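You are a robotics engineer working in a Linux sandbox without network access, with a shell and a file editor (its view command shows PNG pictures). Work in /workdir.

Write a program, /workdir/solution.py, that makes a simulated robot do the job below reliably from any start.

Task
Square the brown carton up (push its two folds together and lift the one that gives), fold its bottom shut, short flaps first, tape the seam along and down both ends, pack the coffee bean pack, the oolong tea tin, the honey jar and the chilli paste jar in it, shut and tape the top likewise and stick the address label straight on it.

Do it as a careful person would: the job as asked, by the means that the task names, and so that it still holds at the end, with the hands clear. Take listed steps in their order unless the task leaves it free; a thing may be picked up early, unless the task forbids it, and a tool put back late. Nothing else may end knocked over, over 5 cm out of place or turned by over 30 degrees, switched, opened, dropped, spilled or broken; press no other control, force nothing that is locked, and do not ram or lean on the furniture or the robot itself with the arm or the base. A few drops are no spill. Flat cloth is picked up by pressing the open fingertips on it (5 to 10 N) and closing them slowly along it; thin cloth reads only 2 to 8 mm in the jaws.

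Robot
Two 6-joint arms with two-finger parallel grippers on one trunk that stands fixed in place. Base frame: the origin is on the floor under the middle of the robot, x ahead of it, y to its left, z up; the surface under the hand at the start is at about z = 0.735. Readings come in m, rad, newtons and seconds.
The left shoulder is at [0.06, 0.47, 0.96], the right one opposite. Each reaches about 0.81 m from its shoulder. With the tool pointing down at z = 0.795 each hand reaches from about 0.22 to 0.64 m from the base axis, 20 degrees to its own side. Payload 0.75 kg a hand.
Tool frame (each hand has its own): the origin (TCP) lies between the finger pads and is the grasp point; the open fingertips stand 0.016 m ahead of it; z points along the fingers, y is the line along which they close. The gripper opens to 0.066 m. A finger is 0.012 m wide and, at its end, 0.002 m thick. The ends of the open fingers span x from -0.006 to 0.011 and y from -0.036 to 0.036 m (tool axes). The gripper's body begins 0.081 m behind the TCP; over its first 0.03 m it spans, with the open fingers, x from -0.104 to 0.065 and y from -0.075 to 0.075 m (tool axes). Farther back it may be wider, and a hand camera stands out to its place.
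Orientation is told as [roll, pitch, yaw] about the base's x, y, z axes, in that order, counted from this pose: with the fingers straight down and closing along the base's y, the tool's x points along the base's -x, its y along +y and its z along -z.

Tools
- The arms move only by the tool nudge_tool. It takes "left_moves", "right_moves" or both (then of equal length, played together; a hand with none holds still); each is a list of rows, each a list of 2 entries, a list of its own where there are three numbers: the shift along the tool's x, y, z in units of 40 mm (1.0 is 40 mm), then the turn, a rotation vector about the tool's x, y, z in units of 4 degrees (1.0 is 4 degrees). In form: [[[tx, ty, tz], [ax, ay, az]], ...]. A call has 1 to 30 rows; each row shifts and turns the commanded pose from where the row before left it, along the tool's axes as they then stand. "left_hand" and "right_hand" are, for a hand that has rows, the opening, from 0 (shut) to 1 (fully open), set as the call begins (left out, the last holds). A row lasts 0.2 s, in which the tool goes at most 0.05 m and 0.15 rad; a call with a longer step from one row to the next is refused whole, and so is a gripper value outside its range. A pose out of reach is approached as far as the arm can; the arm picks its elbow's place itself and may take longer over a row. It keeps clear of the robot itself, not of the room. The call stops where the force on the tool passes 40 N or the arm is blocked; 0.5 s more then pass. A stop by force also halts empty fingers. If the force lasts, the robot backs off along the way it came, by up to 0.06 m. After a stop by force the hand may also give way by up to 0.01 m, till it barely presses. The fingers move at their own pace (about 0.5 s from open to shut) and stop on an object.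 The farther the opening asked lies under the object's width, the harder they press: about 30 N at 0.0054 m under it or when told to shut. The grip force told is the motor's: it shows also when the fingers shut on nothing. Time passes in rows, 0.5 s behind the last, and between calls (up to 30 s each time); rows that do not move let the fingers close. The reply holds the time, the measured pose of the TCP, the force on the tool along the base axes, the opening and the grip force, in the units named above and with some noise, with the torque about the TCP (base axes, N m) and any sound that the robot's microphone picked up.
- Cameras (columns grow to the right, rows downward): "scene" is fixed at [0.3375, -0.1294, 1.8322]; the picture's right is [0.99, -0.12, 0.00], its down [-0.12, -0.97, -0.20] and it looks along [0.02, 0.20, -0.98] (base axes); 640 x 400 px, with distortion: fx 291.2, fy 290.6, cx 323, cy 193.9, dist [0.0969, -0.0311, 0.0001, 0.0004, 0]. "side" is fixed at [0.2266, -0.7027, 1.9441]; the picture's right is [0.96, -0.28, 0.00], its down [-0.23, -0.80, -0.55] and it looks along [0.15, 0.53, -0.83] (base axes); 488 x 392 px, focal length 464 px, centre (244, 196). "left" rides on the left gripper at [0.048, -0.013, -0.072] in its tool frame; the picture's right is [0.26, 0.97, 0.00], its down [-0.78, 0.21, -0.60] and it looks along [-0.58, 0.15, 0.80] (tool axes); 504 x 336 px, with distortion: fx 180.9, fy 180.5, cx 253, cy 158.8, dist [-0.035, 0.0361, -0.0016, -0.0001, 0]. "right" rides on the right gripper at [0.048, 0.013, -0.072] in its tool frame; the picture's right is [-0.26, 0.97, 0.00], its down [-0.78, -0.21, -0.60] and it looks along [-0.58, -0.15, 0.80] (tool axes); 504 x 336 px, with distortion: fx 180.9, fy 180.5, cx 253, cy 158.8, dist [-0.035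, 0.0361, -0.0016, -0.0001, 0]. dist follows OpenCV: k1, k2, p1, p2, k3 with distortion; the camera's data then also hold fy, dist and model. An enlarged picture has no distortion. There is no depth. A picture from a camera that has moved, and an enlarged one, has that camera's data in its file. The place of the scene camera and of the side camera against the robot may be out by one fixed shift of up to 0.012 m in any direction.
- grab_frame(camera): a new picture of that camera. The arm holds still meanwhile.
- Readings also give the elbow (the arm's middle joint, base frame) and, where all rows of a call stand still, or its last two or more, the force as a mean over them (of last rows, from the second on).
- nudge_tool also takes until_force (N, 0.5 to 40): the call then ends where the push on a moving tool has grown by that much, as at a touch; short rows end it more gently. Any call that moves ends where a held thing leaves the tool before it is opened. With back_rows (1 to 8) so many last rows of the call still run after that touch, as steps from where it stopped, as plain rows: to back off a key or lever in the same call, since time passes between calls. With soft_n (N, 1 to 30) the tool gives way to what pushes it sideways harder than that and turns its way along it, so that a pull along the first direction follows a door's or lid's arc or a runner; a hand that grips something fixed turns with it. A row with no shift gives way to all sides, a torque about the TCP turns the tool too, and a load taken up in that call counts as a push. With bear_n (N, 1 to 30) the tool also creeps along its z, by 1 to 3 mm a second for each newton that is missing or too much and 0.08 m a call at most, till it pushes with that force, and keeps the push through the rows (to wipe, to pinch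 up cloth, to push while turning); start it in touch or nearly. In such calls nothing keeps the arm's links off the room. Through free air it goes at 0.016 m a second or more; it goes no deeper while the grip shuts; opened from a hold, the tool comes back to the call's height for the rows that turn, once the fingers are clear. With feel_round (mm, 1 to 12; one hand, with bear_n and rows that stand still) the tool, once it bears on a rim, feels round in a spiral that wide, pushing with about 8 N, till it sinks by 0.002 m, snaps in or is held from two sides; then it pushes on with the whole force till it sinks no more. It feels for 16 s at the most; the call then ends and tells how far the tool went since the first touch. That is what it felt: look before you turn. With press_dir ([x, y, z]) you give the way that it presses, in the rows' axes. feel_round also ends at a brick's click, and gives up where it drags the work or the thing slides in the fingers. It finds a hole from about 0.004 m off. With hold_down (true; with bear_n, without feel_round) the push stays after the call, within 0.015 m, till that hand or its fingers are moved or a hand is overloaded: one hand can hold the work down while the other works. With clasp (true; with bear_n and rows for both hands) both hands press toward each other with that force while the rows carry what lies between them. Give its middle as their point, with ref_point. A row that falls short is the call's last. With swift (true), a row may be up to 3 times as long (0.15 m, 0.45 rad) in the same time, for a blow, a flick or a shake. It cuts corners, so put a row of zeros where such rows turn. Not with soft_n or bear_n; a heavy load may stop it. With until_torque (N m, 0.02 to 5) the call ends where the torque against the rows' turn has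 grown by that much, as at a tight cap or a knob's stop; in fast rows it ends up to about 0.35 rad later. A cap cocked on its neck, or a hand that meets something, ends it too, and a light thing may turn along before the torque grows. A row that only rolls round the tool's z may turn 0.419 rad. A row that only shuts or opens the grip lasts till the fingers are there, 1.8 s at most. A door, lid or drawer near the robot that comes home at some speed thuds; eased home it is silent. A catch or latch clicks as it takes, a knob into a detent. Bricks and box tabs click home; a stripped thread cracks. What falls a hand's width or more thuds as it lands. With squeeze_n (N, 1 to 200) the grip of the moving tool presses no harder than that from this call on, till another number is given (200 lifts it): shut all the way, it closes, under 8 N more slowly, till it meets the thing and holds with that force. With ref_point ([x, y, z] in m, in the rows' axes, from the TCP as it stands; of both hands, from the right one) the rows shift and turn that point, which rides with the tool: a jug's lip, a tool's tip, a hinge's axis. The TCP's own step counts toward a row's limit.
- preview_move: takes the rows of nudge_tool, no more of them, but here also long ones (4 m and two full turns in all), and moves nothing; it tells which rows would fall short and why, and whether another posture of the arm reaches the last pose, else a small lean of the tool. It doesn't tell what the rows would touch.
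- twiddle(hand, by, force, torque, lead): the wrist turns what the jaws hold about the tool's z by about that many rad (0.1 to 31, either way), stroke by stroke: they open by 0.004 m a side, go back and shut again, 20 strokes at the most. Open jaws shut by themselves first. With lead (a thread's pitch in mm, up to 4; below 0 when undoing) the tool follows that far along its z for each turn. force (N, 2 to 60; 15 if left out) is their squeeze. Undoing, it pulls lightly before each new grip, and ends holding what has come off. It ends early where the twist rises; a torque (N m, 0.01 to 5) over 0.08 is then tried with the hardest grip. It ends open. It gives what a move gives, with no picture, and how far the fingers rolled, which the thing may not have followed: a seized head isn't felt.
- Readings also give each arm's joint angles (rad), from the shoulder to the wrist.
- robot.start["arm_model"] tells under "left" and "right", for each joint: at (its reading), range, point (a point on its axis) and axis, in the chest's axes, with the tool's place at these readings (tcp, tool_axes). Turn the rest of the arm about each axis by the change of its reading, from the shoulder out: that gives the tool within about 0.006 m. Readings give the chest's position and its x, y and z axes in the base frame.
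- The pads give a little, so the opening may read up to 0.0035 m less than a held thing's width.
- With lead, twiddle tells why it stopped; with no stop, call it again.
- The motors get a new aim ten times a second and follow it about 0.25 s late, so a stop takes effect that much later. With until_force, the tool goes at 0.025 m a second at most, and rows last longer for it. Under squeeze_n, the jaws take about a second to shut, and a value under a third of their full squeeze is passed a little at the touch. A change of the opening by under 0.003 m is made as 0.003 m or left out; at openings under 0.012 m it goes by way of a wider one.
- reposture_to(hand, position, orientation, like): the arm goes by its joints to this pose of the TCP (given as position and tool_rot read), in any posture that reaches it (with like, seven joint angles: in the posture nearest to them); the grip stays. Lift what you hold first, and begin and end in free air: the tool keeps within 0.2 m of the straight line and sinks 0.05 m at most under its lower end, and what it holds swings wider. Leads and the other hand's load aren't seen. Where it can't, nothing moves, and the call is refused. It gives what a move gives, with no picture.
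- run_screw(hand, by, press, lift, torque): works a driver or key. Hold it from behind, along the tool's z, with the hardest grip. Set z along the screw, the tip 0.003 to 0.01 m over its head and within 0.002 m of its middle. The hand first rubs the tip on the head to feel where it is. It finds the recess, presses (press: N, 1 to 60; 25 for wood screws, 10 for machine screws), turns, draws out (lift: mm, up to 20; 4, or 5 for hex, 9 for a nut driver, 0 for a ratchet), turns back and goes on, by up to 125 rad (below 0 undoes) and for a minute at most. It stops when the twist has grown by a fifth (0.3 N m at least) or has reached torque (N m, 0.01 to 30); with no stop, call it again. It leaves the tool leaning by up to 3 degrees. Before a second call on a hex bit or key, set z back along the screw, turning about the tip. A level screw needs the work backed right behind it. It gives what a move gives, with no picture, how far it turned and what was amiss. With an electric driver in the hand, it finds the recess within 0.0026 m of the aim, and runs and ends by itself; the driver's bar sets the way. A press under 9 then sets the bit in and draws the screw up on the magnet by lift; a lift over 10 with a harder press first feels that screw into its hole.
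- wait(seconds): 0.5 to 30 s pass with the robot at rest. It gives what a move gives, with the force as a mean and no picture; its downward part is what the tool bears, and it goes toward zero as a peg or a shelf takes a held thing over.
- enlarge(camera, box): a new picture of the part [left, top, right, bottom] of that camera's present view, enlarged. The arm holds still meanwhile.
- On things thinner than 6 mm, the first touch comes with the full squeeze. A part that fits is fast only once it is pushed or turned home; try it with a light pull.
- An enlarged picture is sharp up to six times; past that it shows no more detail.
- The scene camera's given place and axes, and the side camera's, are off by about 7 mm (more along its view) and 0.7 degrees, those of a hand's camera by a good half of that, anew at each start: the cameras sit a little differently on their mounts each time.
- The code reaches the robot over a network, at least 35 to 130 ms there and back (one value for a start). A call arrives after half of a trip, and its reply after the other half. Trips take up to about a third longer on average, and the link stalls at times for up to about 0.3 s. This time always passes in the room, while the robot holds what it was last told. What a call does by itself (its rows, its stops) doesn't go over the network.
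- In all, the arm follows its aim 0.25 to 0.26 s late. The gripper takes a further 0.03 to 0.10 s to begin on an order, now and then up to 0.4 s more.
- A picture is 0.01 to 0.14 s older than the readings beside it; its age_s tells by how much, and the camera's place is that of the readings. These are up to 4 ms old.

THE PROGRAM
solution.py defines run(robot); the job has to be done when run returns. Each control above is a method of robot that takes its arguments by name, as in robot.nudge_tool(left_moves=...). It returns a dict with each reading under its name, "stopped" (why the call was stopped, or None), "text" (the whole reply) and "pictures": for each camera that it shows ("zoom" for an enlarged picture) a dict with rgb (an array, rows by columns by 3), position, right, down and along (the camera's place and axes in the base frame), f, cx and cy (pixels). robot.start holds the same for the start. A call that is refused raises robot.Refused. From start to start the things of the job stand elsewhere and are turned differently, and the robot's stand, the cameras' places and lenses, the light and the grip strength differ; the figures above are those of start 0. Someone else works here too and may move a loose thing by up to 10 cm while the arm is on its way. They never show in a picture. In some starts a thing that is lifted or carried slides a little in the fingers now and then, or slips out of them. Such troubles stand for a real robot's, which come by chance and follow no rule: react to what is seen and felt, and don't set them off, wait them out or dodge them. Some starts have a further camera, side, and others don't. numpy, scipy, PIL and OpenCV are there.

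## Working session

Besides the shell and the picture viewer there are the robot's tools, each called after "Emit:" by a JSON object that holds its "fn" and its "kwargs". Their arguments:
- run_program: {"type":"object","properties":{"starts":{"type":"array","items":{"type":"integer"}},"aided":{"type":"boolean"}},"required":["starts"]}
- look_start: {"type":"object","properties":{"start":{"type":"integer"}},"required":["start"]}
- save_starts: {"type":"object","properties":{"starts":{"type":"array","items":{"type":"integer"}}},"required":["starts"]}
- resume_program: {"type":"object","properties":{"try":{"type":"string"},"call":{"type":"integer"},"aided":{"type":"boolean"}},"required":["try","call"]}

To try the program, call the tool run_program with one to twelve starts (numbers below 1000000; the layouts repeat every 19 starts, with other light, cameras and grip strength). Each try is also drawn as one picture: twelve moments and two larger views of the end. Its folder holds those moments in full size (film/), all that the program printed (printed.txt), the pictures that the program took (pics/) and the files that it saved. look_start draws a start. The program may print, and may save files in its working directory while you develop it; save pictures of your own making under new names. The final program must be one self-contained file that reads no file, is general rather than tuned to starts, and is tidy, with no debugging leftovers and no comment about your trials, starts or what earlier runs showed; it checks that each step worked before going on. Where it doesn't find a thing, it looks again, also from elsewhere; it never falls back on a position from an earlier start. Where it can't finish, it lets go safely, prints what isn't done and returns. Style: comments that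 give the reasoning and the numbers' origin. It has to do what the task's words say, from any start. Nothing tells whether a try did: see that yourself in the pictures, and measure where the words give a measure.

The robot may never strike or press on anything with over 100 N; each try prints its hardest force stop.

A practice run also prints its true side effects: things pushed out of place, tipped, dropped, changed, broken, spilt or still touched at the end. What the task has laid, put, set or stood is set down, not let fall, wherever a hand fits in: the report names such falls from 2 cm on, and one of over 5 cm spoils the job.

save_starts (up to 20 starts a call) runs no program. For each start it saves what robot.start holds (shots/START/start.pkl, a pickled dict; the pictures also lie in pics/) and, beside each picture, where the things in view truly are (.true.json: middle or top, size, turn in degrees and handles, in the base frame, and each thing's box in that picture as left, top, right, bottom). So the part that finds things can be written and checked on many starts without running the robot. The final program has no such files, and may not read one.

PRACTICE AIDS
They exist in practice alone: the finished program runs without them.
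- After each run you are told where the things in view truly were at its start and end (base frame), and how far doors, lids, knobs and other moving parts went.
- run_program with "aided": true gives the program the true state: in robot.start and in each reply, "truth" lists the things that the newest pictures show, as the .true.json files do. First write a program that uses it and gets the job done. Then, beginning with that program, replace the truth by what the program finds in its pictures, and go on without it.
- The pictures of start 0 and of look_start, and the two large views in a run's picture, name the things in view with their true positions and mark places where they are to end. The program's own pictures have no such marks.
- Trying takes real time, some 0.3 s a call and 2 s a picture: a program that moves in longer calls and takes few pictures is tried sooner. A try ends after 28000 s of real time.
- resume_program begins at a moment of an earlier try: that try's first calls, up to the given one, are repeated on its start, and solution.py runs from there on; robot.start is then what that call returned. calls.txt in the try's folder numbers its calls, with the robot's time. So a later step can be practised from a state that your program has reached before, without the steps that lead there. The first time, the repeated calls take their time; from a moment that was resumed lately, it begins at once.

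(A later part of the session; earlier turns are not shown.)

View /workdir/v/sc0.png

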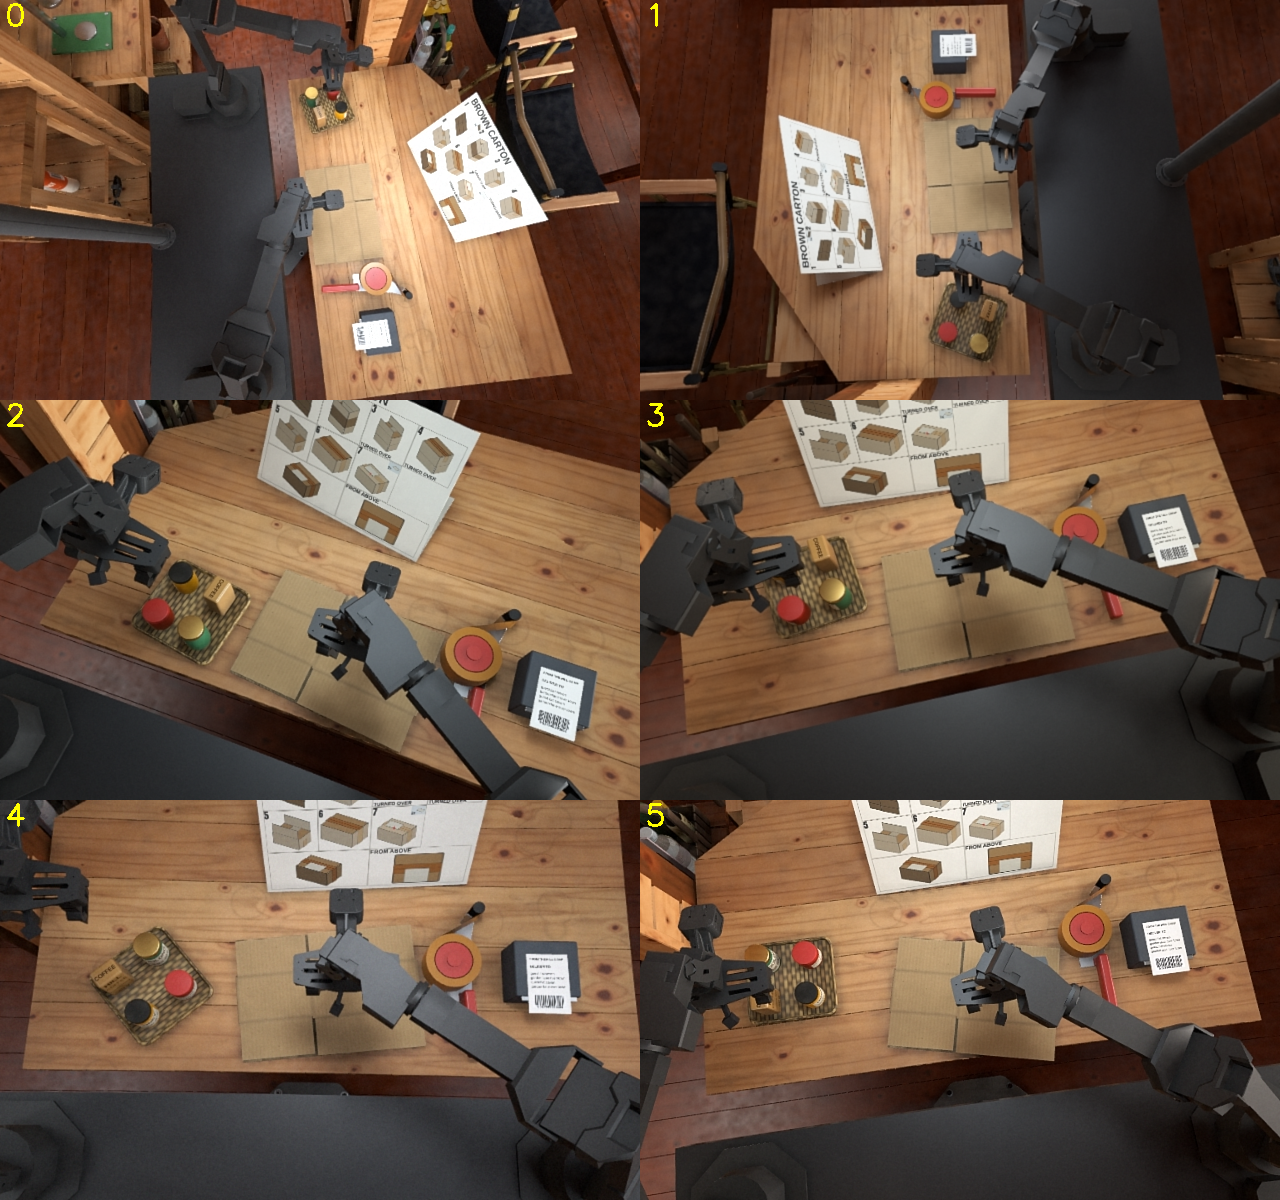

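View /workdir/v/sc6.png

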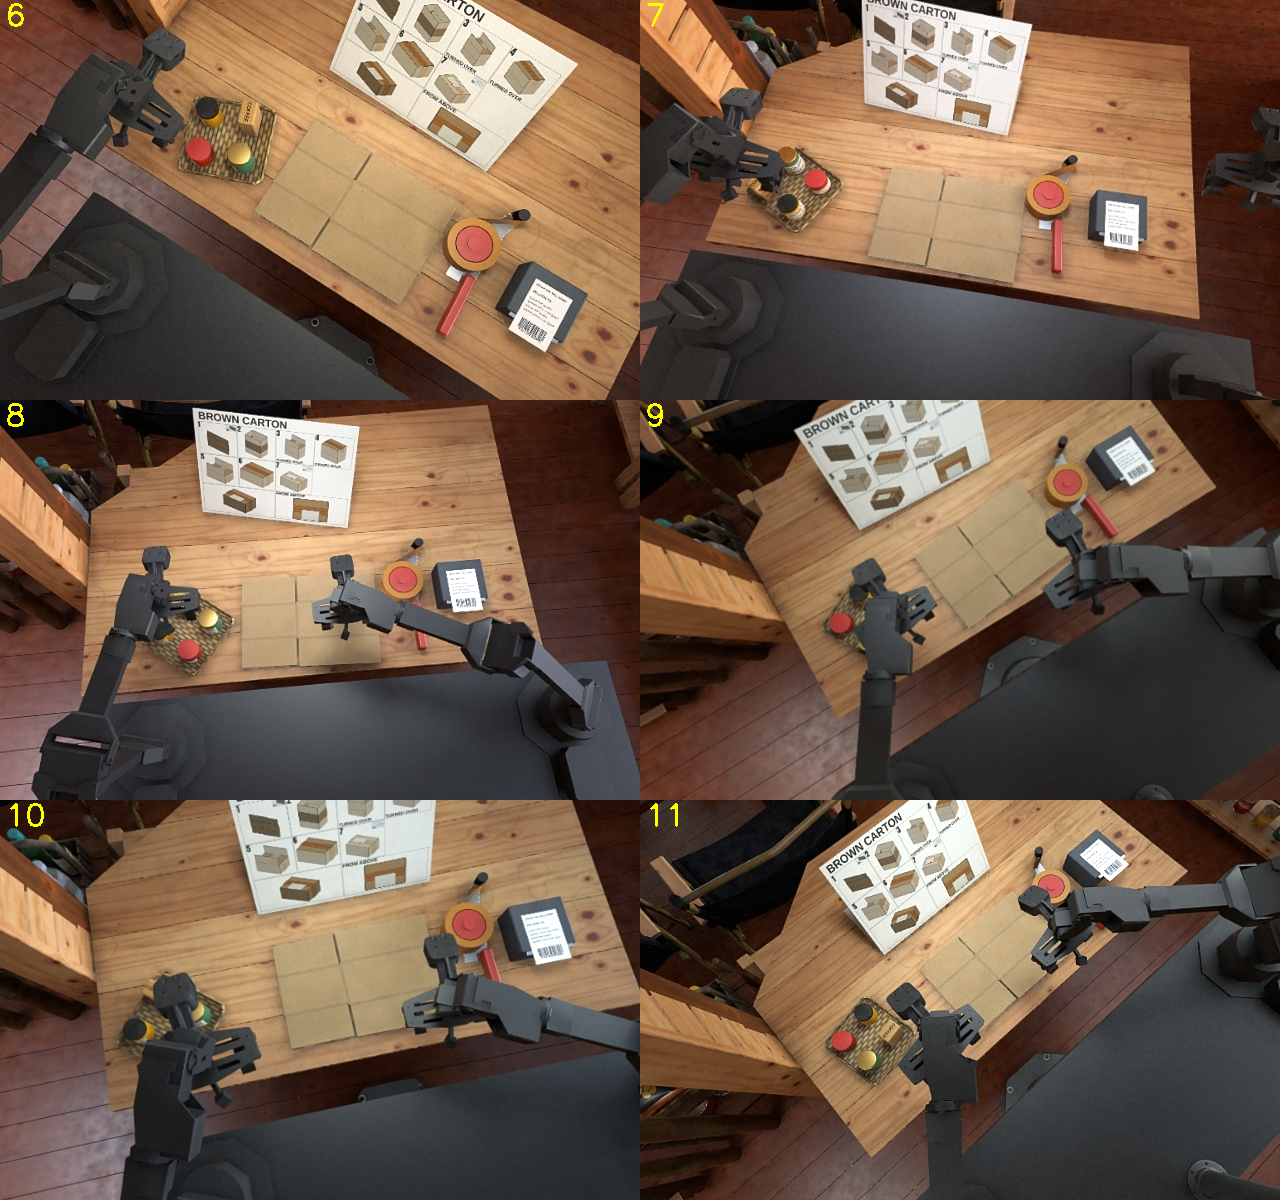

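View /workdir/v/sc12.png

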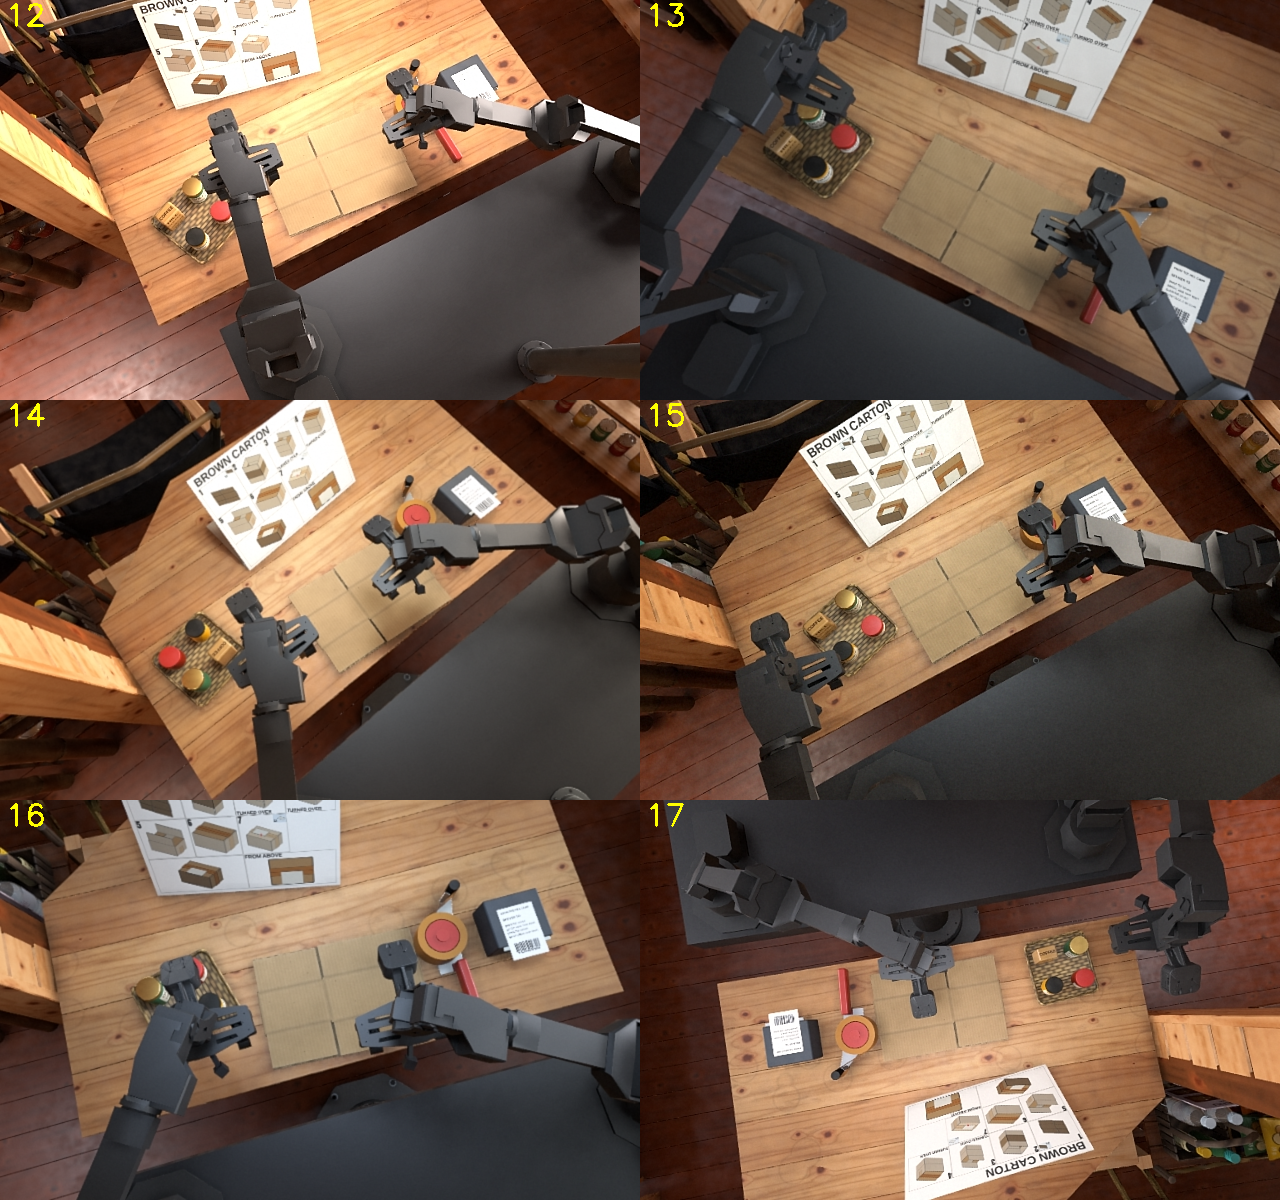

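```bash
cd /workdir; cat > solution.py <<'E'
import numpy as np, pickle
def proj(p,X):
    d=np.array(X)-p['position']
    return p['cx']+p['f']*d@p['right']/(d@p['along']), p['cy']+p['f']*d@p['down']/(d@p['along'])
def run(robot):
    s=robot.start
    print(s.keys())
    print(s.get('truth'))
    def z(cam,box):
        r=robot.enlarge(camera=cam,box=[int(b) for b in box])
        print(r['text'], r.keys(), {k:(v.shape if k=='rgb' else v) for k,v in r['pictures']['zoom'].items()})
    z('scene',[200,0,410,140])
    z('scene',[210,10,310,80])
    z('scene',[290,10,390,80])
    z('scene',[220,60,380,140])
    for cam in ('scene','side'):
        p=s['pictures'][cam]
        for X,h in (([.42,-.195,.76],70),([.53,-.2,.76],35),([.40,-.356,.78],55)):
            u,v=proj(p,X)
            try: z(cam,[u-h,v-h,u+h,v+h])
            except Exception as e: print(e)
    print(dir(robot))
E
```

```text
(no output)
```

Emit:
{"fn": "run_program", "kwargs": {"starts": [7], "aided": true}}

```text
start 7: the program ran to its end; ended at 1 s after 10 calls; force stops 0; side effects: none; picture: runs/002_start7/film.png
truly, at the start (base frame, m): brown carton middle [0.361, 0.13, 0.737], turned -91.0 degrees; coffee bean pack middle [0.369, 0.528, 0.779], turned -28.0 degrees; brown carton inside top [0.316, 0.131, 0.813], turned -91.0 degrees; oolong tea tin middle [0.449, 0.486, 0.776], turned -28.0 degrees; honey jar middle [0.327, 0.449, 0.771], turned -28.0 degrees; chilli paste jar middle [0.406, 0.406, 0.765], turned -28.0 degrees; address label middle [0.394, -0.356, 0.81], turned -90.0 degrees; label feeder middle [0.42, -0.356, 0.772], turned -90.0 degrees; red tape gun middle [0.419, -0.195, 0.764], turned 4.0 degrees; flat produce tray middle [0.388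, 0.467, 0.742], turned -28.0 degrees; brown carton left bottom flap middle [0.276, 0.166, 0.743], turned to 0.0 degrees (shut 90.0, open 0.0); brown carton left wall middle [0.361, 0.165, 0.743], turned to 2.0 degrees (shut 90.0, open 0.0); brown carton front bottom flap middle [0.272, 0.131, 0.737], turned to 0.0 degrees (shut 90.0, open 0.0)
truly, at the end (base frame, m): brown carton middle [0.361, 0.13, 0.737], turned -91.0 degrees; coffee bean pack middle [0.369, 0.528, 0.779], turned -28.0 degrees; brown carton inside top [0.316, 0.131, 0.813], turned -91.0 degrees; oolong tea tin middle [0.449, 0.486, 0.776], turned -28.0 degrees; honey jar middle [0.327, 0.449, 0.771], turned -28.0 degrees; chilli paste jar middle [0.406, 0.406, 0.765], turned -28.0 degrees; address label middle [0.394, -0.356, 0.81], turned -90.0 degrees; label feeder middle [0.42, -0.356, 0.772], turned -90.0 degrees; red tape gun middle [0.419, -0.195, 0.764], turned 4.0 degrees; flat produce tray middle [0.388, 0.467, 0.742], turned -28.0 degrees; brown carton left bottom flap middle [0.276, 0.166, 0.743], turned to 0.0 degrees (shut 90.0, open 0.0); brown carton left wall middle [0.361, 0.165, 0.743], turned to 2.0 degrees (shut 90.0, open 0.0); brown carton front bottom flap middle [0.272, 0.131, 0.737], turned to 0.0 degrees (shut 90.0, open 0.0)
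truly, parts that move: brown carton left bottom flap turns from 90 (shut) to 0 (open) degrees: 0 at the start, 0 to 0 on the way, 0 at the end; brown carton left wall turns from 90 (shut) to 0 (open) degrees: 2 at the start, 2 to 2 on the way, 2 at the end; brown carton front bottom flap turns from 90 (shut) to 0 (open) degrees: 0 at the start, 0 to 0 on the way, 0 at the end
3)}
5.68 times; it has an f, cx and cy of its own dict_keys(['stopped', 'text', '5.68 times; it has an f, cx and cy of its own', 'truth', 'pictures']) {'position': array([ 0.0176, -0.0302,  1.8053]), 'right': array([ 0.1516, -0.9884,  0.    ]), 'down': array([-0.9122, -0.1399, -0.3852]), 'along': array([ 0.3807,  0.0584, -0.9229]), 'f': 2486.4, 'cx': -204.3, 'cy': 288.5, 'age_s': 0.119, 'rgb': (397, 640, 3)}
3.63 times; it has an f, cx and cy of its own dict_keys(['stopped', 'text', '3.63 times; it has an f, cx and cy of its own', 'truth', 'pictures']) {'position': array([ 0.0176, -0.0302,  1.8053]), 'right': array([ 0.1516, -0.9884,  0.    ]), 'down': array([-0.9122, -0.1399, -0.3852]), 'along': array([ 0.3807,  0.0584, -0.9229]), 'f': 1590.6, 'cx': -233.5, 'cy': 64.6, 'age_s': 0.113, 'rgb': (397, 640, 3)}
2.80 times; it has an f, cx and cy of its own dict_keys(['stopped', 'text', '2.80 times; it has an f, cx and cy of its own', 'truth', 'pictures']) {'position': array([-0.1778, -0.7398,  1.8101]), 'right': array([ 0.7986, -0.6018,  0.    ]), 'down': array([-0.4225, -0.5607, -0.7121]), 'along': array([ 0.4286,  0.5687, -0.7021]), 'f': 1507.8, 'cx': 73.2, 'cy': -22.4, 'age_s': 0.121, 'rgb': (392, 488, 3)}
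5.60 times; it has an f, cx and cy of its own dict_keys(['stopped', 'text', '5.60 times; it has an f, cx and cy of its own', 'truth', 'pictures']) {'position': array([-0.1778, -0.7398,  1.8101]), 'right': array([ 0.7986, -0.6018,  0.    ]), 'down': array([-0.4225, -0.5607, -0.7121]), 'along': array([ 0.4286,  0.5687, -0.7021]), 'f': 3015.6, 'cx': -293.6, 'cy': -128.8, 'age_s': 0.104, 'rgb': (392, 488, 3)}
3.56 times; it has an f, cx and cy of its own dict_keys(['stopped', 'text', '3.56 times; it has an f, cx and cy of its own', 'truth', 'pictures']) {'position': array([-0.1778, -0.7398,  1.8101]), 'right': array([ 0.7986, -0.6018,  0.    ]), 'down': array([-0.4225, -0.5607, -0.7121]), 'along': array([ 0.4286,  0.5687, -0.7021]), 'f': 1919.0, 'cx': -126.6, 'cy': -245.9, 'age_s': 0.131, 'rgb': (392, 488, 3)}
['Refused', '__class__', '__delattr__', '__dict__', '__dir__', '__doc__', '__eq__', '__firstlineno__', '__format__', '__ge__', '__getattr__', '__getattribute__', '__getstate__', '__gt__', '__hash__', '__init__', '__init_subclass__', '__le__', '__lt__', '__module__', '__ne__', '__new__', '__reduce__', '__reduce_ex__', '__repr__', '__setattr__', '__sizeof__', '__static_attributes__', '__str__', '__subclasshook__', '__weakref__', '_answer', '_n', 'start']
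```

```bash
cd /workdir; ls runs runs/002_start7 runs/002_start7/pics; cat runs/002_start7/calls.txt; cat > mont.py <<'E'
import sys,cv2,numpy as np
# mont.py out cols width files...
out,cols,w=sys.argv[1],int(sys.argv[2]),int(sys.argv[3])
ims=[]
for f in sys.argv[4:]:
    im=cv2.imread(f)
    im=cv2.resize(im,(w,int(im.shape[0]*w/im.shape[1])),interpolation=cv2.INTER_AREA if w<im.shape[1] else cv2.INTER_CUBIC)
    cv2.putText(im,f.split('/')[-1][:-4],(3,14),0,.5,(0,255,255),1)
    ims.append(im)
rows=[]
for i in range(0,len(ims),cols):
    a=ims[i:i+cols]; h=max(x.shape[0] for x in a)
    r=np.zeros((h,w*cols,3),np.uint8)
    for j,x in enumerate(a): r[:x.shape[0],j*w:(j+1)*w]=x
    rows.append(r)
cv2.imwrite(out,np.vstack(rows))
E
python3 mont.py v/m.png 2 640 $(ls runs/002_start7/pics/*zoom.png | head -4);python3 mont.py v/m2.png 3 500 $(ls runs/002_start7/pics/*zoom.png | tail -6)
```

```text
runs:
002_start7

runs/002_start7:
calls.txt
film
film.png
pics
printed.txt
solution.py

runs/002_start7/pics:
000_left.json
000_left.png
000_right.json
000_right.png
000_scene.json
000_scene.png
000_side.json
000_side.png
001_zoom.json
001_zoom.png
002_zoom.json
002_zoom.png
003_zoom.json
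003_zoom.png
004_zoom.json
004_zoom.png
005_zoom.json
005_zoom.png
006_zoom.json
006_zoom.png
007_zoom.json
007_zoom.png
008_zoom.json
008_zoom.png
009_zoom.json
009_zoom.png
010_zoom.json
010_zoom.png
1 0.1 s enlarge
2 0.1 s enlarge
3 0.2 s enlarge
4 0.3 s enlarge
5 0.3 s enlarge
6 0.4 s enlarge
7 0.5 s enlarge
8 0.5 s enlarge
9 0.6 s enlarge
10 0.6 s enlarge
```

View /workdir/v/m.png

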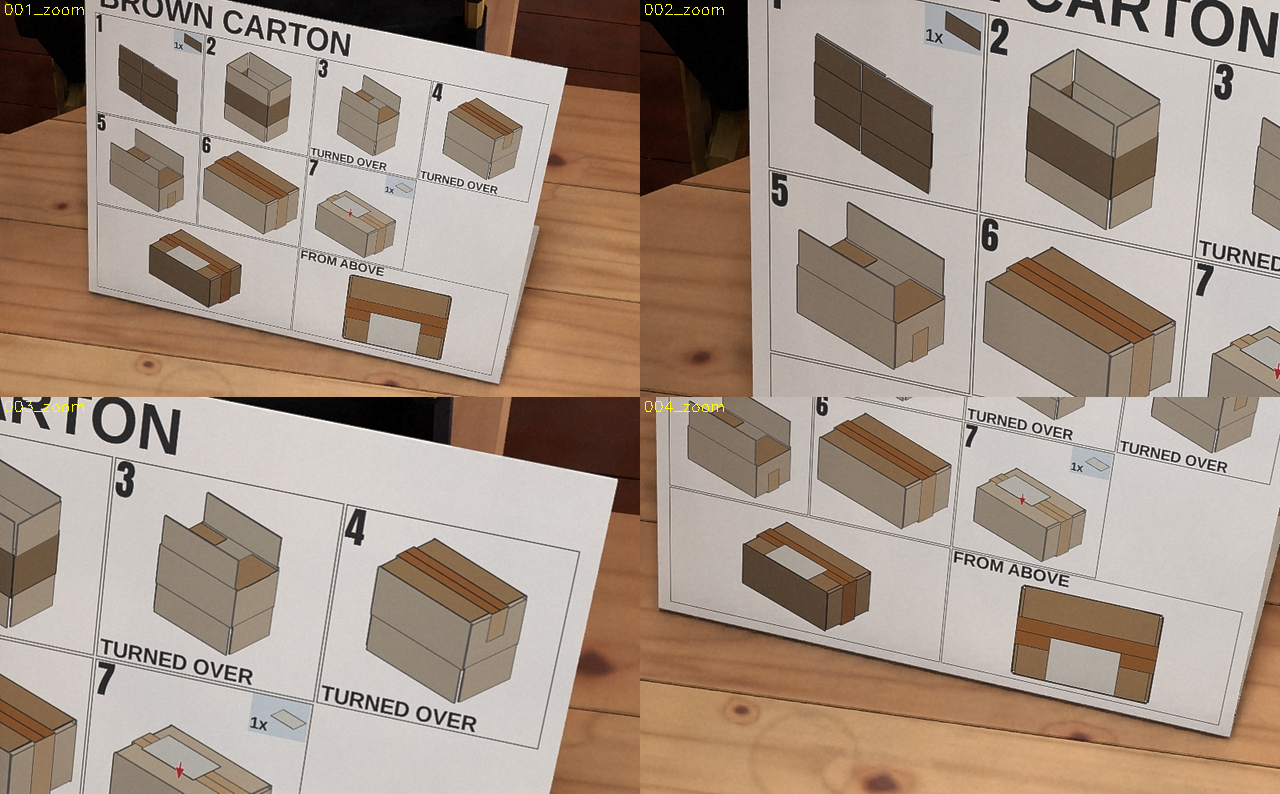

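View /workdir/v/m2.png

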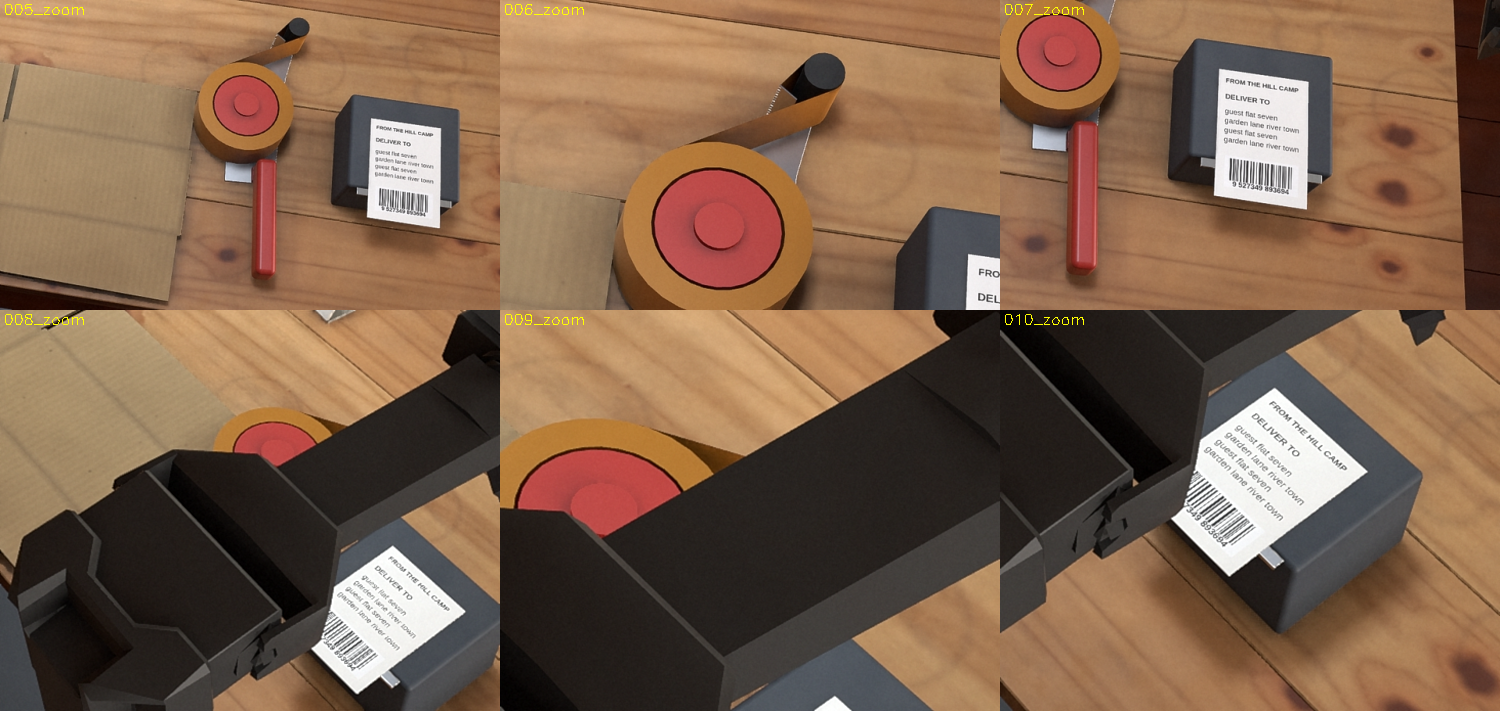

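```bash
cd /workdir; mkdir -p x; cat > x/lib0.py <<'E'
import numpy as np, pickle, time, cv2, os
from scipy.spatial.transform import Rotation as Rot
np.set_printoptions(precision=4,suppress=True,linewidth=170)
R0=np.diag([-1.,1,-1])
def rpy2R(a): return Rot.from_euler('xyz',a).as_matrix()@R0
def R2rpy(R): return Rot.from_matrix(R@R0).as_euler('xyz')
def rv(v): return Rot.from_rotvec(v).as_matrix()
def logR(R): return Rot.from_matrix(R).as_rotvec()
def unit(v): v=np.array(v,float); return v/np.linalg.norm(v)
def frame(z,y):
    z=unit(z); y=np.array(y,float); y=unit(y-z*(y@z)); return np.c_[np.cross(y,z),y,z]
def proj(p,X):
    d=np.array(X)-p['position']
    return p['cx']+p['f']*d@p['right']/(d@p['along']), p['cy']+p['f']*d@p['down']/(d@p['along'])
def rows_to(p0,R0_,p1,R1,n):
    out=[];w=logR(R0_.T@R1);R=R0_
    for i in range(n):
        out.append([list(R.T@(np.array(p1)-p0)/n/.04),list(np.degrees(w/n)/4)]); R=R@rv(w/n)
    return out
E
cat x/lib0.py > solution.py; cat >> solution.py <<'E'
def run(robot):
    print(os.getcwd(), os.listdir('.'), os.path.exists('/workdir/x/lib0.py'))
    s=robot.start
    p=np.array(s['right_position']);R=rpy2R(s['right_tool_rot'])
    def show(r,t0): print(round(time.time()-t0,2),r['time'],r['right_position'],r['right_tool_rot'],r['right_ft_force'],r['stopped'],list(r.get('pictures',{})))
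    def go(p1,R1,n,**k):
        nonlocal p,R
        t0=time.time()
        r=robot.nudge_tool(right_moves=rows_to(p,R,np.array(p1),R1,n),**k);p=np.array(p1);R=R1
        print('cmd',p,R2rpy(R),end=' -> ');show(r,t0);return r
    r=go([.40,-.3,1.0],R0,10); print(r['text']); print(r.keys()); print([t['name'] for t in r['truth']['things']] if isinstance(r.get('truth'),dict) else r.get('truth'))
    for i in range(3): go(p,R,1)
    for i in range(4): go(p+[0,0,-.002],R,1)
    for i in range(4): go(p+[0,0,.002],R,1)
    for i in range(4): go(p+[0,.002,0],R,1)
    for i in range(4): go(p+[0,-.002,0],R,1)
    for i in range(3): go(p+[0.002,0,0],R,1)
    r=go([.40,-.1,1.0],R0,30)
    r=go([.40,-.3,1.0],R0,5)
    r=go([.50,-.2,.86],R0,10)
    t0=time.time();r=robot.grab_frame(camera='right');print(time.time()-t0,r.keys(),r['text'])
    t0=time.time();r=robot.wait(seconds=5);show(r,t0)
    print(robot.preview_move(right_moves=rows_to(p,R,p+[0,.5,0],R,3)))
E
```

```text
(no output)
```

Emit:
{"fn": "run_program", "kwargs": {"starts": [7], "aided": true}}

```text
start 7: the program ran to its end; ended at 36 s after 29 calls; force stops 0; side effects: none; picture: runs/003_start7/film.png
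truly, at the start (base frame, m): brown carton middle [0.361, 0.13, 0.737], turned -91.0 degrees; coffee bean pack middle [0.369, 0.528, 0.779], turned -28.0 degrees; brown carton inside top [0.316, 0.131, 0.813], turned -91.0 degrees; oolong tea tin middle [0.449, 0.486, 0.776], turned -28.0 degrees; honey jar middle [0.327, 0.449, 0.771], turned -28.0 degrees; chilli paste jar middle [0.406, 0.406, 0.765], turned -28.0 degrees; address label middle [0.394, -0.356, 0.81], turned -90.0 degrees; label feeder middle [0.42, -0.356, 0.772], turned -90.0 degrees; red tape gun middle [0.419, -0.195, 0.764], turned 4.0 degrees; flat produce tray middle [0.388, 0.467, 0.742], turned -28.0 degrees; brown carton left bottom flap middle [0.276, 0.166, 0.743], turned to 0.0 degrees (shut 90.0, open 0.0); brown carton left wall middle [0.361, 0.165, 0.743], turned to 2.0 degrees (shut 90.0, open 0.0); brown carton front bottom flap middle [0.272, 0.131, 0.737], turned to 0.0 degrees (shut 90.0, open 0.0)
truly, at the end (base frame, m): brown carton middle [0.361, 0.13, 0.737], turned -91.0 degrees; coffee bean pack middle [0.369, 0.528, 0.779], turned -28.0 degrees; brown carton inside top [0.316, 0.131, 0.813], turned -91.0 degrees; oolong tea tin middle [0.449, 0.486, 0.776], turned -28.0 degrees; honey jar middle [0.327, 0.449, 0.771], turned -28.0 degrees; chilli paste jar middle [0.406, 0.406, 0.765], turned -28.0 degrees; address label middle [0.394, -0.356, 0.81], turned -90.0 degrees; red tape gun middle [0.419, -0.195, 0.764], turned 4.0 degrees; label feeder middle [0.42, -0.356, 0.772], turned -90.0 degrees; brown carton back top flap middle [0.446, -0.022, 0.746], turned to 0.0 degrees (shut 90.0, open 0.0); brown carton back wall middle [0.357, -0.02, 0.746], turned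 to 178.0 degrees (shut 90.0, open 0.0); brown carton back bottom flap middle [0.268, -0.018, 0.746], turned to 0.0 degrees (shut 90.0, open 0.0); brown carton front top flap middle [0.449, 0.128, 0.737], turned to 0.0 degrees (shut 90.0, open 0.0); brown carton left top flap middle [0.446, 0.163, 0.743], turned to 0.0 degrees (shut 90.0, open 0.0); flat produce tray middle [0.388, 0.467, 0.742], turned -28.0 degrees; brown carton left wall middle [0.361, 0.165, 0.743], turned to 2.0 degrees (shut 90.0, open 0.0)
truly, parts that move: brown carton left bottom flap turns from 90 (shut) to 0 (open) degrees: 0 at the start, 0 to 0 on the way, 0 at the end; brown carton left wall turns from 90 (shut) to 0 (open) degrees: 2 at the start, 2 to 2 on the way, 2 at the end; brown carton front bottom flap turns from 90 (shut) to 0 (open) degrees: 0 at the start, 0 to 0 on the way, 0 at the end; brown carton right wall turns from 90 (shut) to 0 (open) degrees: 2 at the start, 2 to 2 on the way, 2 at the end; brown carton back wall turns from 90 (shut) to 0 (open) degrees: 178 at the start, 178 to 178 on the way, 178 at the end; brown carton back top flap turns from 90 (shut) to 0 (open) degrees: 0 at the start, 0 to 0 on the way, 0 at the end; brown carton back bottom flap turns from 90 (shut) to 0 (open) degrees: 0 at the start, 0 to 0 on the way, 0 at the end; brown carton front top flap turns from 90 (shut) to 0 (open) degrees: 0 at the start, 0 to 0 on the way, 0 at the end
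8], 'yaw': -28.0, 'tilt': 0, 'foot_top_z': [0.74, 0.818]}, {'name': 'brown carton inside', 'top': [0.316, 0.131, 0.813], 'size': [0.208, 0.138], 'yaw': -91.0}, {'name': 'oolong tea tin', 'centre': [0.449, 0.486, 0.776], 'size': [0.05, 0.05, 0.072], 'yaw': -28.0, 'tilt': 0, 'foot_top_z': [0.74, 0.812]}, {'name': 'honey jar', 'centre': [0.327, 0.449, 0.771], 'size': [0.048, 0.048, 0.062], 'yaw': -28.0, 'tilt': 0, 'foot_top_z': [0.74, 0.802]}, {'name': 'chilli paste jar', 'centre': [0.406, 0.406, 0.765], 'size': [0.052, 0.052, 0.05], 'yaw': -28.0, 'tilt': 0, 'foot_top_z': [0.74, 0.79]}, {'name': 'address label', 'centre': [0.394, -0.356, 0.81], 'size': [0.076, 0.114, 0.0], 'yaw': -90.0, 'tilt': 0, 'foot_top_z': [0.809, 0.811]}, {'name': 'red tape gun', 'centre': [0.419, -0.195, 0.764], 'size': [0.307, 0.125, 0.058], 'yaw': 4.0, 'tilt': 0, 'foot_top_z': [0.735, 0.793], 'handles': [[0.327, -0.218, 0.764]]}, {'name': 'label feeder', 'centre': [0.42, -0.356, 0.772], 'size': [0.12, 0.118, 0.075], 'yaw': -90.0, 'tilt': 0, 'foot_top_z': [0.735, 0.81]}, {'name': 'brown carton back top flap', 'centre': [0.446, -0.022, 0.746], 'handles': [[0.476, -0.023, 0.746]], 'moves': 'turns', 'axis': [0.02, 1.0, 0.0], 'pivot': [0.408, -0.021, 0.746], 'now': 0.0, 'shut_open': [90.0, 0.0]}, {'name': 'brown carton back wall', 'centre': [0.357, -0.02, 0.746], 'moves': 'turns', 'axis': [-1.0, 0.02, 0.0], 'pivot': [0.355, -0.13, 0.744], 'now': 178.0, 'shut_open': [90.0, 0.0]}, {'name': 'brown carton back bottom flap', 'centre': [0.268, -0.018, 0.746], 'handles': [[0.238, -0.053, 0.746]], 'moves': 'turns', 'axis': [-0.02, -1.0, 0.0], 'pivot': [0.307, -0.019, 0.746], 'now': 0.0, 'shut_open': [90.0, 0.0]}, {'name': 'brown carton front top flap', 'centre': [0.449, 0.128, 0.737], 'handles': [[0.479, 0.127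, 0.737]], 'moves': 'turns', 'axis': [-0.02, -1.0, 0.0], 'pivot': [0.411, 0.128, 0.737], 'now': 0.0, 'shut_open': [90.0, 0.0]}, {'name': 'brown carton left top flap', 'centre': [0.446, 0.163, 0.743], 'handles': [[0.476, 0.162, 0.743]], 'moves': 'turns', 'axis': [0.02, 1.0, -0.03], 'pivot': [0.408, 0.164, 0.743], 'now': 0.0, 'shut_open': [90.0, 0.0]}, {'name': 'flat produce tray', 'centre': [0.388, 0.467, 0.742], 'size': [0.18, 0.19, 0.014], 'yaw': -28.0, 'tilt': 0, 'foot_top_z': [0.735, 0.749]}, {'name': 'brown carton left wall', 'centre': [0.361, 0.165, 0.743], 'moves': 'turns', 'axis': [-1.0, 0.02, 0.0], 'pivot': [0.36, 0.09, 0.744], 'now': 2.0, 'shut_open': [90.0, 0.0]}], 'pictures': {}}
```

```bash
cd /workdir; d=$(ls -d runs/* | tail -1); cut -c1-900 $d/printed.txt; ls $d/pics | head -20
```

```text
/workdir/runs/003_start7 ['.link', 'solution.py', 'printed.txt', 'pics'] True
cmd [ 0.4 -0.3  1. ] [0. 0. 0.] -> 1.84 2.6 [0.397, -0.3028, 1.0019] [-0.005, 0.0, -0.003] [-3.8, -1.8, 0.0] None []
time: 2.6
left_position: [0.2595, 0.3687, 1.0988]
left_tool_rot: [0.004, 0.005, 0.0]
left_ft_force: [-0.1, -0.8, -0.1]
left_ft_torque: [0.02, 0.03, -0.01]
left_width: 0.0659
left_finger_force: 0.0
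left_joint angles: [0.471, -0.433, 0.0, 1.866, -0.002, 1.717, 0.469]
left_elbow: [-0.0041, 0.5029, 1.257]
right_position: [0.397, -0.3028, 1.0019]
right_tool_rot: [-0.005, 0.0, -0.003]
right_ft_force: [-3.8, -1.8, 0.0]
right_ft_torque: [-0.09, 0.07, 0.0]
right_width: 0.0659
right_finger_force: 0.1
right_joint angles: [0.463, 0.073, 0.0, 1.676, -0.003, 1.396, 0.466]
right_elbow: [0.133, -0.4339, 1.255]
right joints allow a turn about the tool's z of: [2.443, -3.491]
chest position: [-0.0, 0.0, 0.96]
chest axes: [[1.0, 0.0, 0.0], [0.0, 1.0, 0.0], [0.0, 0.0, 1.0]]
dict_keys(['stopped', 'text', 'time', 'left_position', 'left_tool_rot', 'left_ft_force', 'left_ft_torque', 'left_width', 'left_finger_force', 'left_joint angles', 'left_elbow', 'right_position', 'right_tool_rot', 'right_ft_force', 'right_ft_torque', 'right_width', 'right_finger_force', 'right_joint angles', 'right_elbow', "right joints allow a turn about the tool's z of", 'chest position', 'chest axes', 'truth', 'pictures'])
[{'name': 'brown carton', 'centre': [0.361, 0.13, 0.737], 'size': [0.22, 0.101, 0.004], 'yaw': -91.0, 'tilt': 0, 'foot_top_z': [0.735, 0.738]}, {'name': 'coffee bean pack', 'centre': [0.369, 0.528, 0.779], 'size': [0.052, 0.036, 0.078], 'yaw': -28.0, 'tilt': 0, 'foot_top_z': [0.74, 0.818]}, {'name': 'brown carton inside', 'top': [0.316, 0.131, 0.813], 'size': [0.208, 0.138], 'yaw': -91.0}, {'name': 'oolong tea tin', 'centre': [0.449, 0.486, 0.776], 'size': [0.05, 0.05, 0.072], 'yaw': -28.0, 'tilt': 0, 'foot_top_z': [0.74, 0.812]}, {'name': 'honey jar', 'centre': [0.327, 0.449, 0.771], 'size': [0.048, 0.048, 0.062], 'yaw': -28.0, 'tilt': 0, 'foot_top_z': [0.74, 0.802]}, {'name': 'chilli paste jar', 'centre': [0.406, 0.406, 0.765], 'size': [0.052, 0.052, 0.05], 'yaw': -28.0, 'tilt': 0, 'foot_top_z':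 [0.74, 0.79]}, {'name': 'address label', 'centre': [0.394, -0.356, 0.81], 'size': [0.076, 0
cmd [ 0.4 -0.3  1. ] [0. 0. 0.] -> 0.56 3.4 [0.3972, -0.3023, 1.0019] [-0.004, 0.0, -0.003] [-2.9, -1.7, -0.7] None []
cmd [ 0.4 -0.3  1. ] [0. 0. 0.] -> 0.54 4.1 [0.3971, -0.3025, 1.0022] [-0.004, -0.002, -0.003] [-2.5, -1.4, -0.5] None []
cmd [ 0.4 -0.3  1. ] [0. 0. 0.] -> 0.56 4.9 [0.3973, -0.3024, 1.0023] [-0.004, -0.002, -0.003] [-1.6, -2.6, -0.2] None []
cmd [ 0.4   -0.3    0.998] [0. 0. 0.] -> 0.57 5.6 [0.3983, -0.3017, 1.0013] [-0.002, -0.003, -0.004] [-1.7, -0.9, 0.2] None []
cmd [ 0.4   -0.3    0.996] [0. 0. 0.] -> 0.89 6.4 [0.3992, -0.301, 1.0007] [-0.002, -0.005, -0.004] [-1.7, -0.4, 0.0] None []
cmd [ 0.4   -0.3    0.994] [0. 0. 0.] -> 0.58 7.1 [0.4004, -0.3005, 0.9998] [0.002, -0.011, -0.003] [-0.2, 0.6, 1.9] None []
cmd [ 0.4   -0.3    0.992] [0. 0. 0.] -> 0.57 7.9 [0.4009, -0.3002, 0.9979] [0.002, -0.013, -0.003] [-0.1, -0.8, 1.2] None []
cmd [ 0.4   -0.3    0.994] [0. 0. 0.] -> 0.53 8.7 [0.4009, -0.3001, 0.9975] [0.002, -0.011, -0.003] [-1.4, 0.2, -0.2] None []
cmd [ 0.4   -0.3    0.996] [0. 0. 0.] -> 0.52 9.4 [0.4006, -0.3003, 0.9974] [0.0, -0.009, -0.003] [-3.8, -1.3, -0.9] None []
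cmd [ 0.4   -0.3    0.998] [0. 0. 0.] -> 0.53 10.2 [0.3994, -0.3006, 0.9977] [-0.002, -0.004, -0.004] [-2.5, -2.0, -1.2] None []
cmd [ 0.4 -0.3  1. ] [0. 0. 0.] -> 0.48 10.9 [0.3995, -0.3009, 0.9987] [-0.004, -0.002, -0.004] [-2.9, -0.7, -1.4] None []
cmd [ 0.4   -0.298  1.   ] [0. 0. 0.] -> 0.88 11.7 [0.3995, -0.3001, 0.9992] [-0.004, -0.004, -0.004] [-3.3, -1.4, -2.2] None []
cmd [ 0.4   -0.296  1.   ] [0. 0. 0.] -> 0.53 12.5 [0.3997, -0.298, 1.0017] [0.0, -0.007, -0.003] [-3.0, -1.5, -1.6] None []
cmd [ 0.4   -0.294  1.   ] [0. 0. 0.] -> 0.52 13.2 [0.3995, -0.2962, 1.0013] [-0.002, -0.007, -0.003] [-2.8, -1.3, -0.6] None []
cmd [ 0.4   -0.292  1.   ] [0. 0. 0.] -> 0.5 14.0 [0.3991, -0.2939, 1.0021] [0.0, -0.007, -0.003] [-2.4, -2.3, -0.9] None []
cmd [ 0.4   -0.294  1.   ] [0. 0. 0.] -> 0.51 14.8 [0.399, -0.2932, 1.0018] [0.0, -0.007, -0.003] [-1.7, -1.6, -0.5] None []
cmd [ 0.4   -0.296  1.   ] [0. 0. 0.] -> 0.5 15.5 [0.3995, -0.2944, 1.0018] [-0.002, -0.009, -0.002] [-2.2, -0.7, -1.1] None []
cmd [ 0.4   -0.298  1.   ] [0. 0. 0.] -> 0.51 16.3 [0.4005, -0.2963, 1.0017] [-0.002, -0.007, -0.003] [-0.6, 0.3, 1.0] None []
cmd [ 0.4 -0.3  1. ] [0. 0. 0.] -> 0.74 17.1 [0.4012, -0.2978, 1.0017] [-0.002, -0.007, -0.003] [0.5, 0.6, 1.1] None []
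cmd [ 0.402 -0.3    1.   ] [0. 0. 0.] -> 0.54 17.8 [0.4014, -0.2985, 1.0016] [-0.002, -0.007, -0.003] [-1.3, -0.8, 0.5] None []
cmd [ 0.404 -0.3    1.   ] [0. 0. 0.] -> 0.51 18.6 [0.4027, -0.299, 1.0012] [-0.004, -0.007, -0.004] [-2.9, 0.0, -0.8] None []
cmd [ 0.406 -0.3    1.   ] [0. 0. 0.] -> 0.52 19.3 [0.4043, -0.2995, 1.0014] [-0.004, -0.005, -0.002] [-4.1, -2.0, -1.6] None []
cmd [ 0.4 -0.1  1. ] [0. 0. 0.] -> 4.1 25.9 [0.4001, -0.1007, 0.9991] [-0.009, -0.005, -0.002] [-3.3, -4.5, -1.4] None []
cmd [ 0.4 -0.3  1. ] [0. 0. 0.] -> 1.23 27.4 [0.4018, -0.2968, 0.9923] [-0.02, 0.016, -0.002] [3.3, 1.6, 1.0] None []
cmd [ 0.5  -0.2   0.86] [0. 0. 0.] -> 1.62 30.0 [0.4986, -0.2027, 0.8614] [-0.012, 0.004, -0.002] [-4.5, -2.3, -0.4] None []
0.6136088371276855 dict_keys(['stopped', 'text', 'taken', 'truth', 'pictures']) taken
3.59 35.6 [0.5, -0.2014, 0.8611] [-0.011, 0.0, -0.002] [-2.3, -2.6, -0.2] None []
{'stopped': None, 'text': 'right hand would fall short: row 1, 2, 3 (row 1: joint 2 at its end (1 is at the shoulder); short by 0.036 m and 0.0 rad; no clear posture reaches the last pose from here)', 'right hand would fall short': 'row 1, 2, 3 (row 1: joint 2 at its end (1 is at the shoulder); short by 0.036 m and 0.0 rad; no clear posture reaches the last pose from here)', 'truth': [{'name': 'brown carton', 'centre': [0.361, 0.13, 0.737], 'size': [0.22, 0.101, 0.004], 'yaw': -91.0, 'tilt': 0, 'foot_top_z': [0.735, 0.738]}, {'name': 'coffee bean pack', 'centre': [0.369, 0.528, 0.779], 'size': [0.052, 0.036, 0.078], 'yaw': -28.0, 'tilt': 0, 'foot_top_z': [0.74, 0.818]}, {'name': 'brown carton inside', 'top': [0.316, 0.131, 0.813], 'size': [0.208, 0.138], 'yaw': -91.0}, {'name': 'oolong tea tin', 'centre': [0.449, 0.486, 0.776], 'size': [0.05, 0.05, 0.072], 'yaw': -28.0, 'tilt':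 0, 'foot_
000_left.json
000_left.png
000_right.json
000_right.png
000_scene.json
000_scene.png
000_side.json
000_side.png
031_right.json
031_right.png
```

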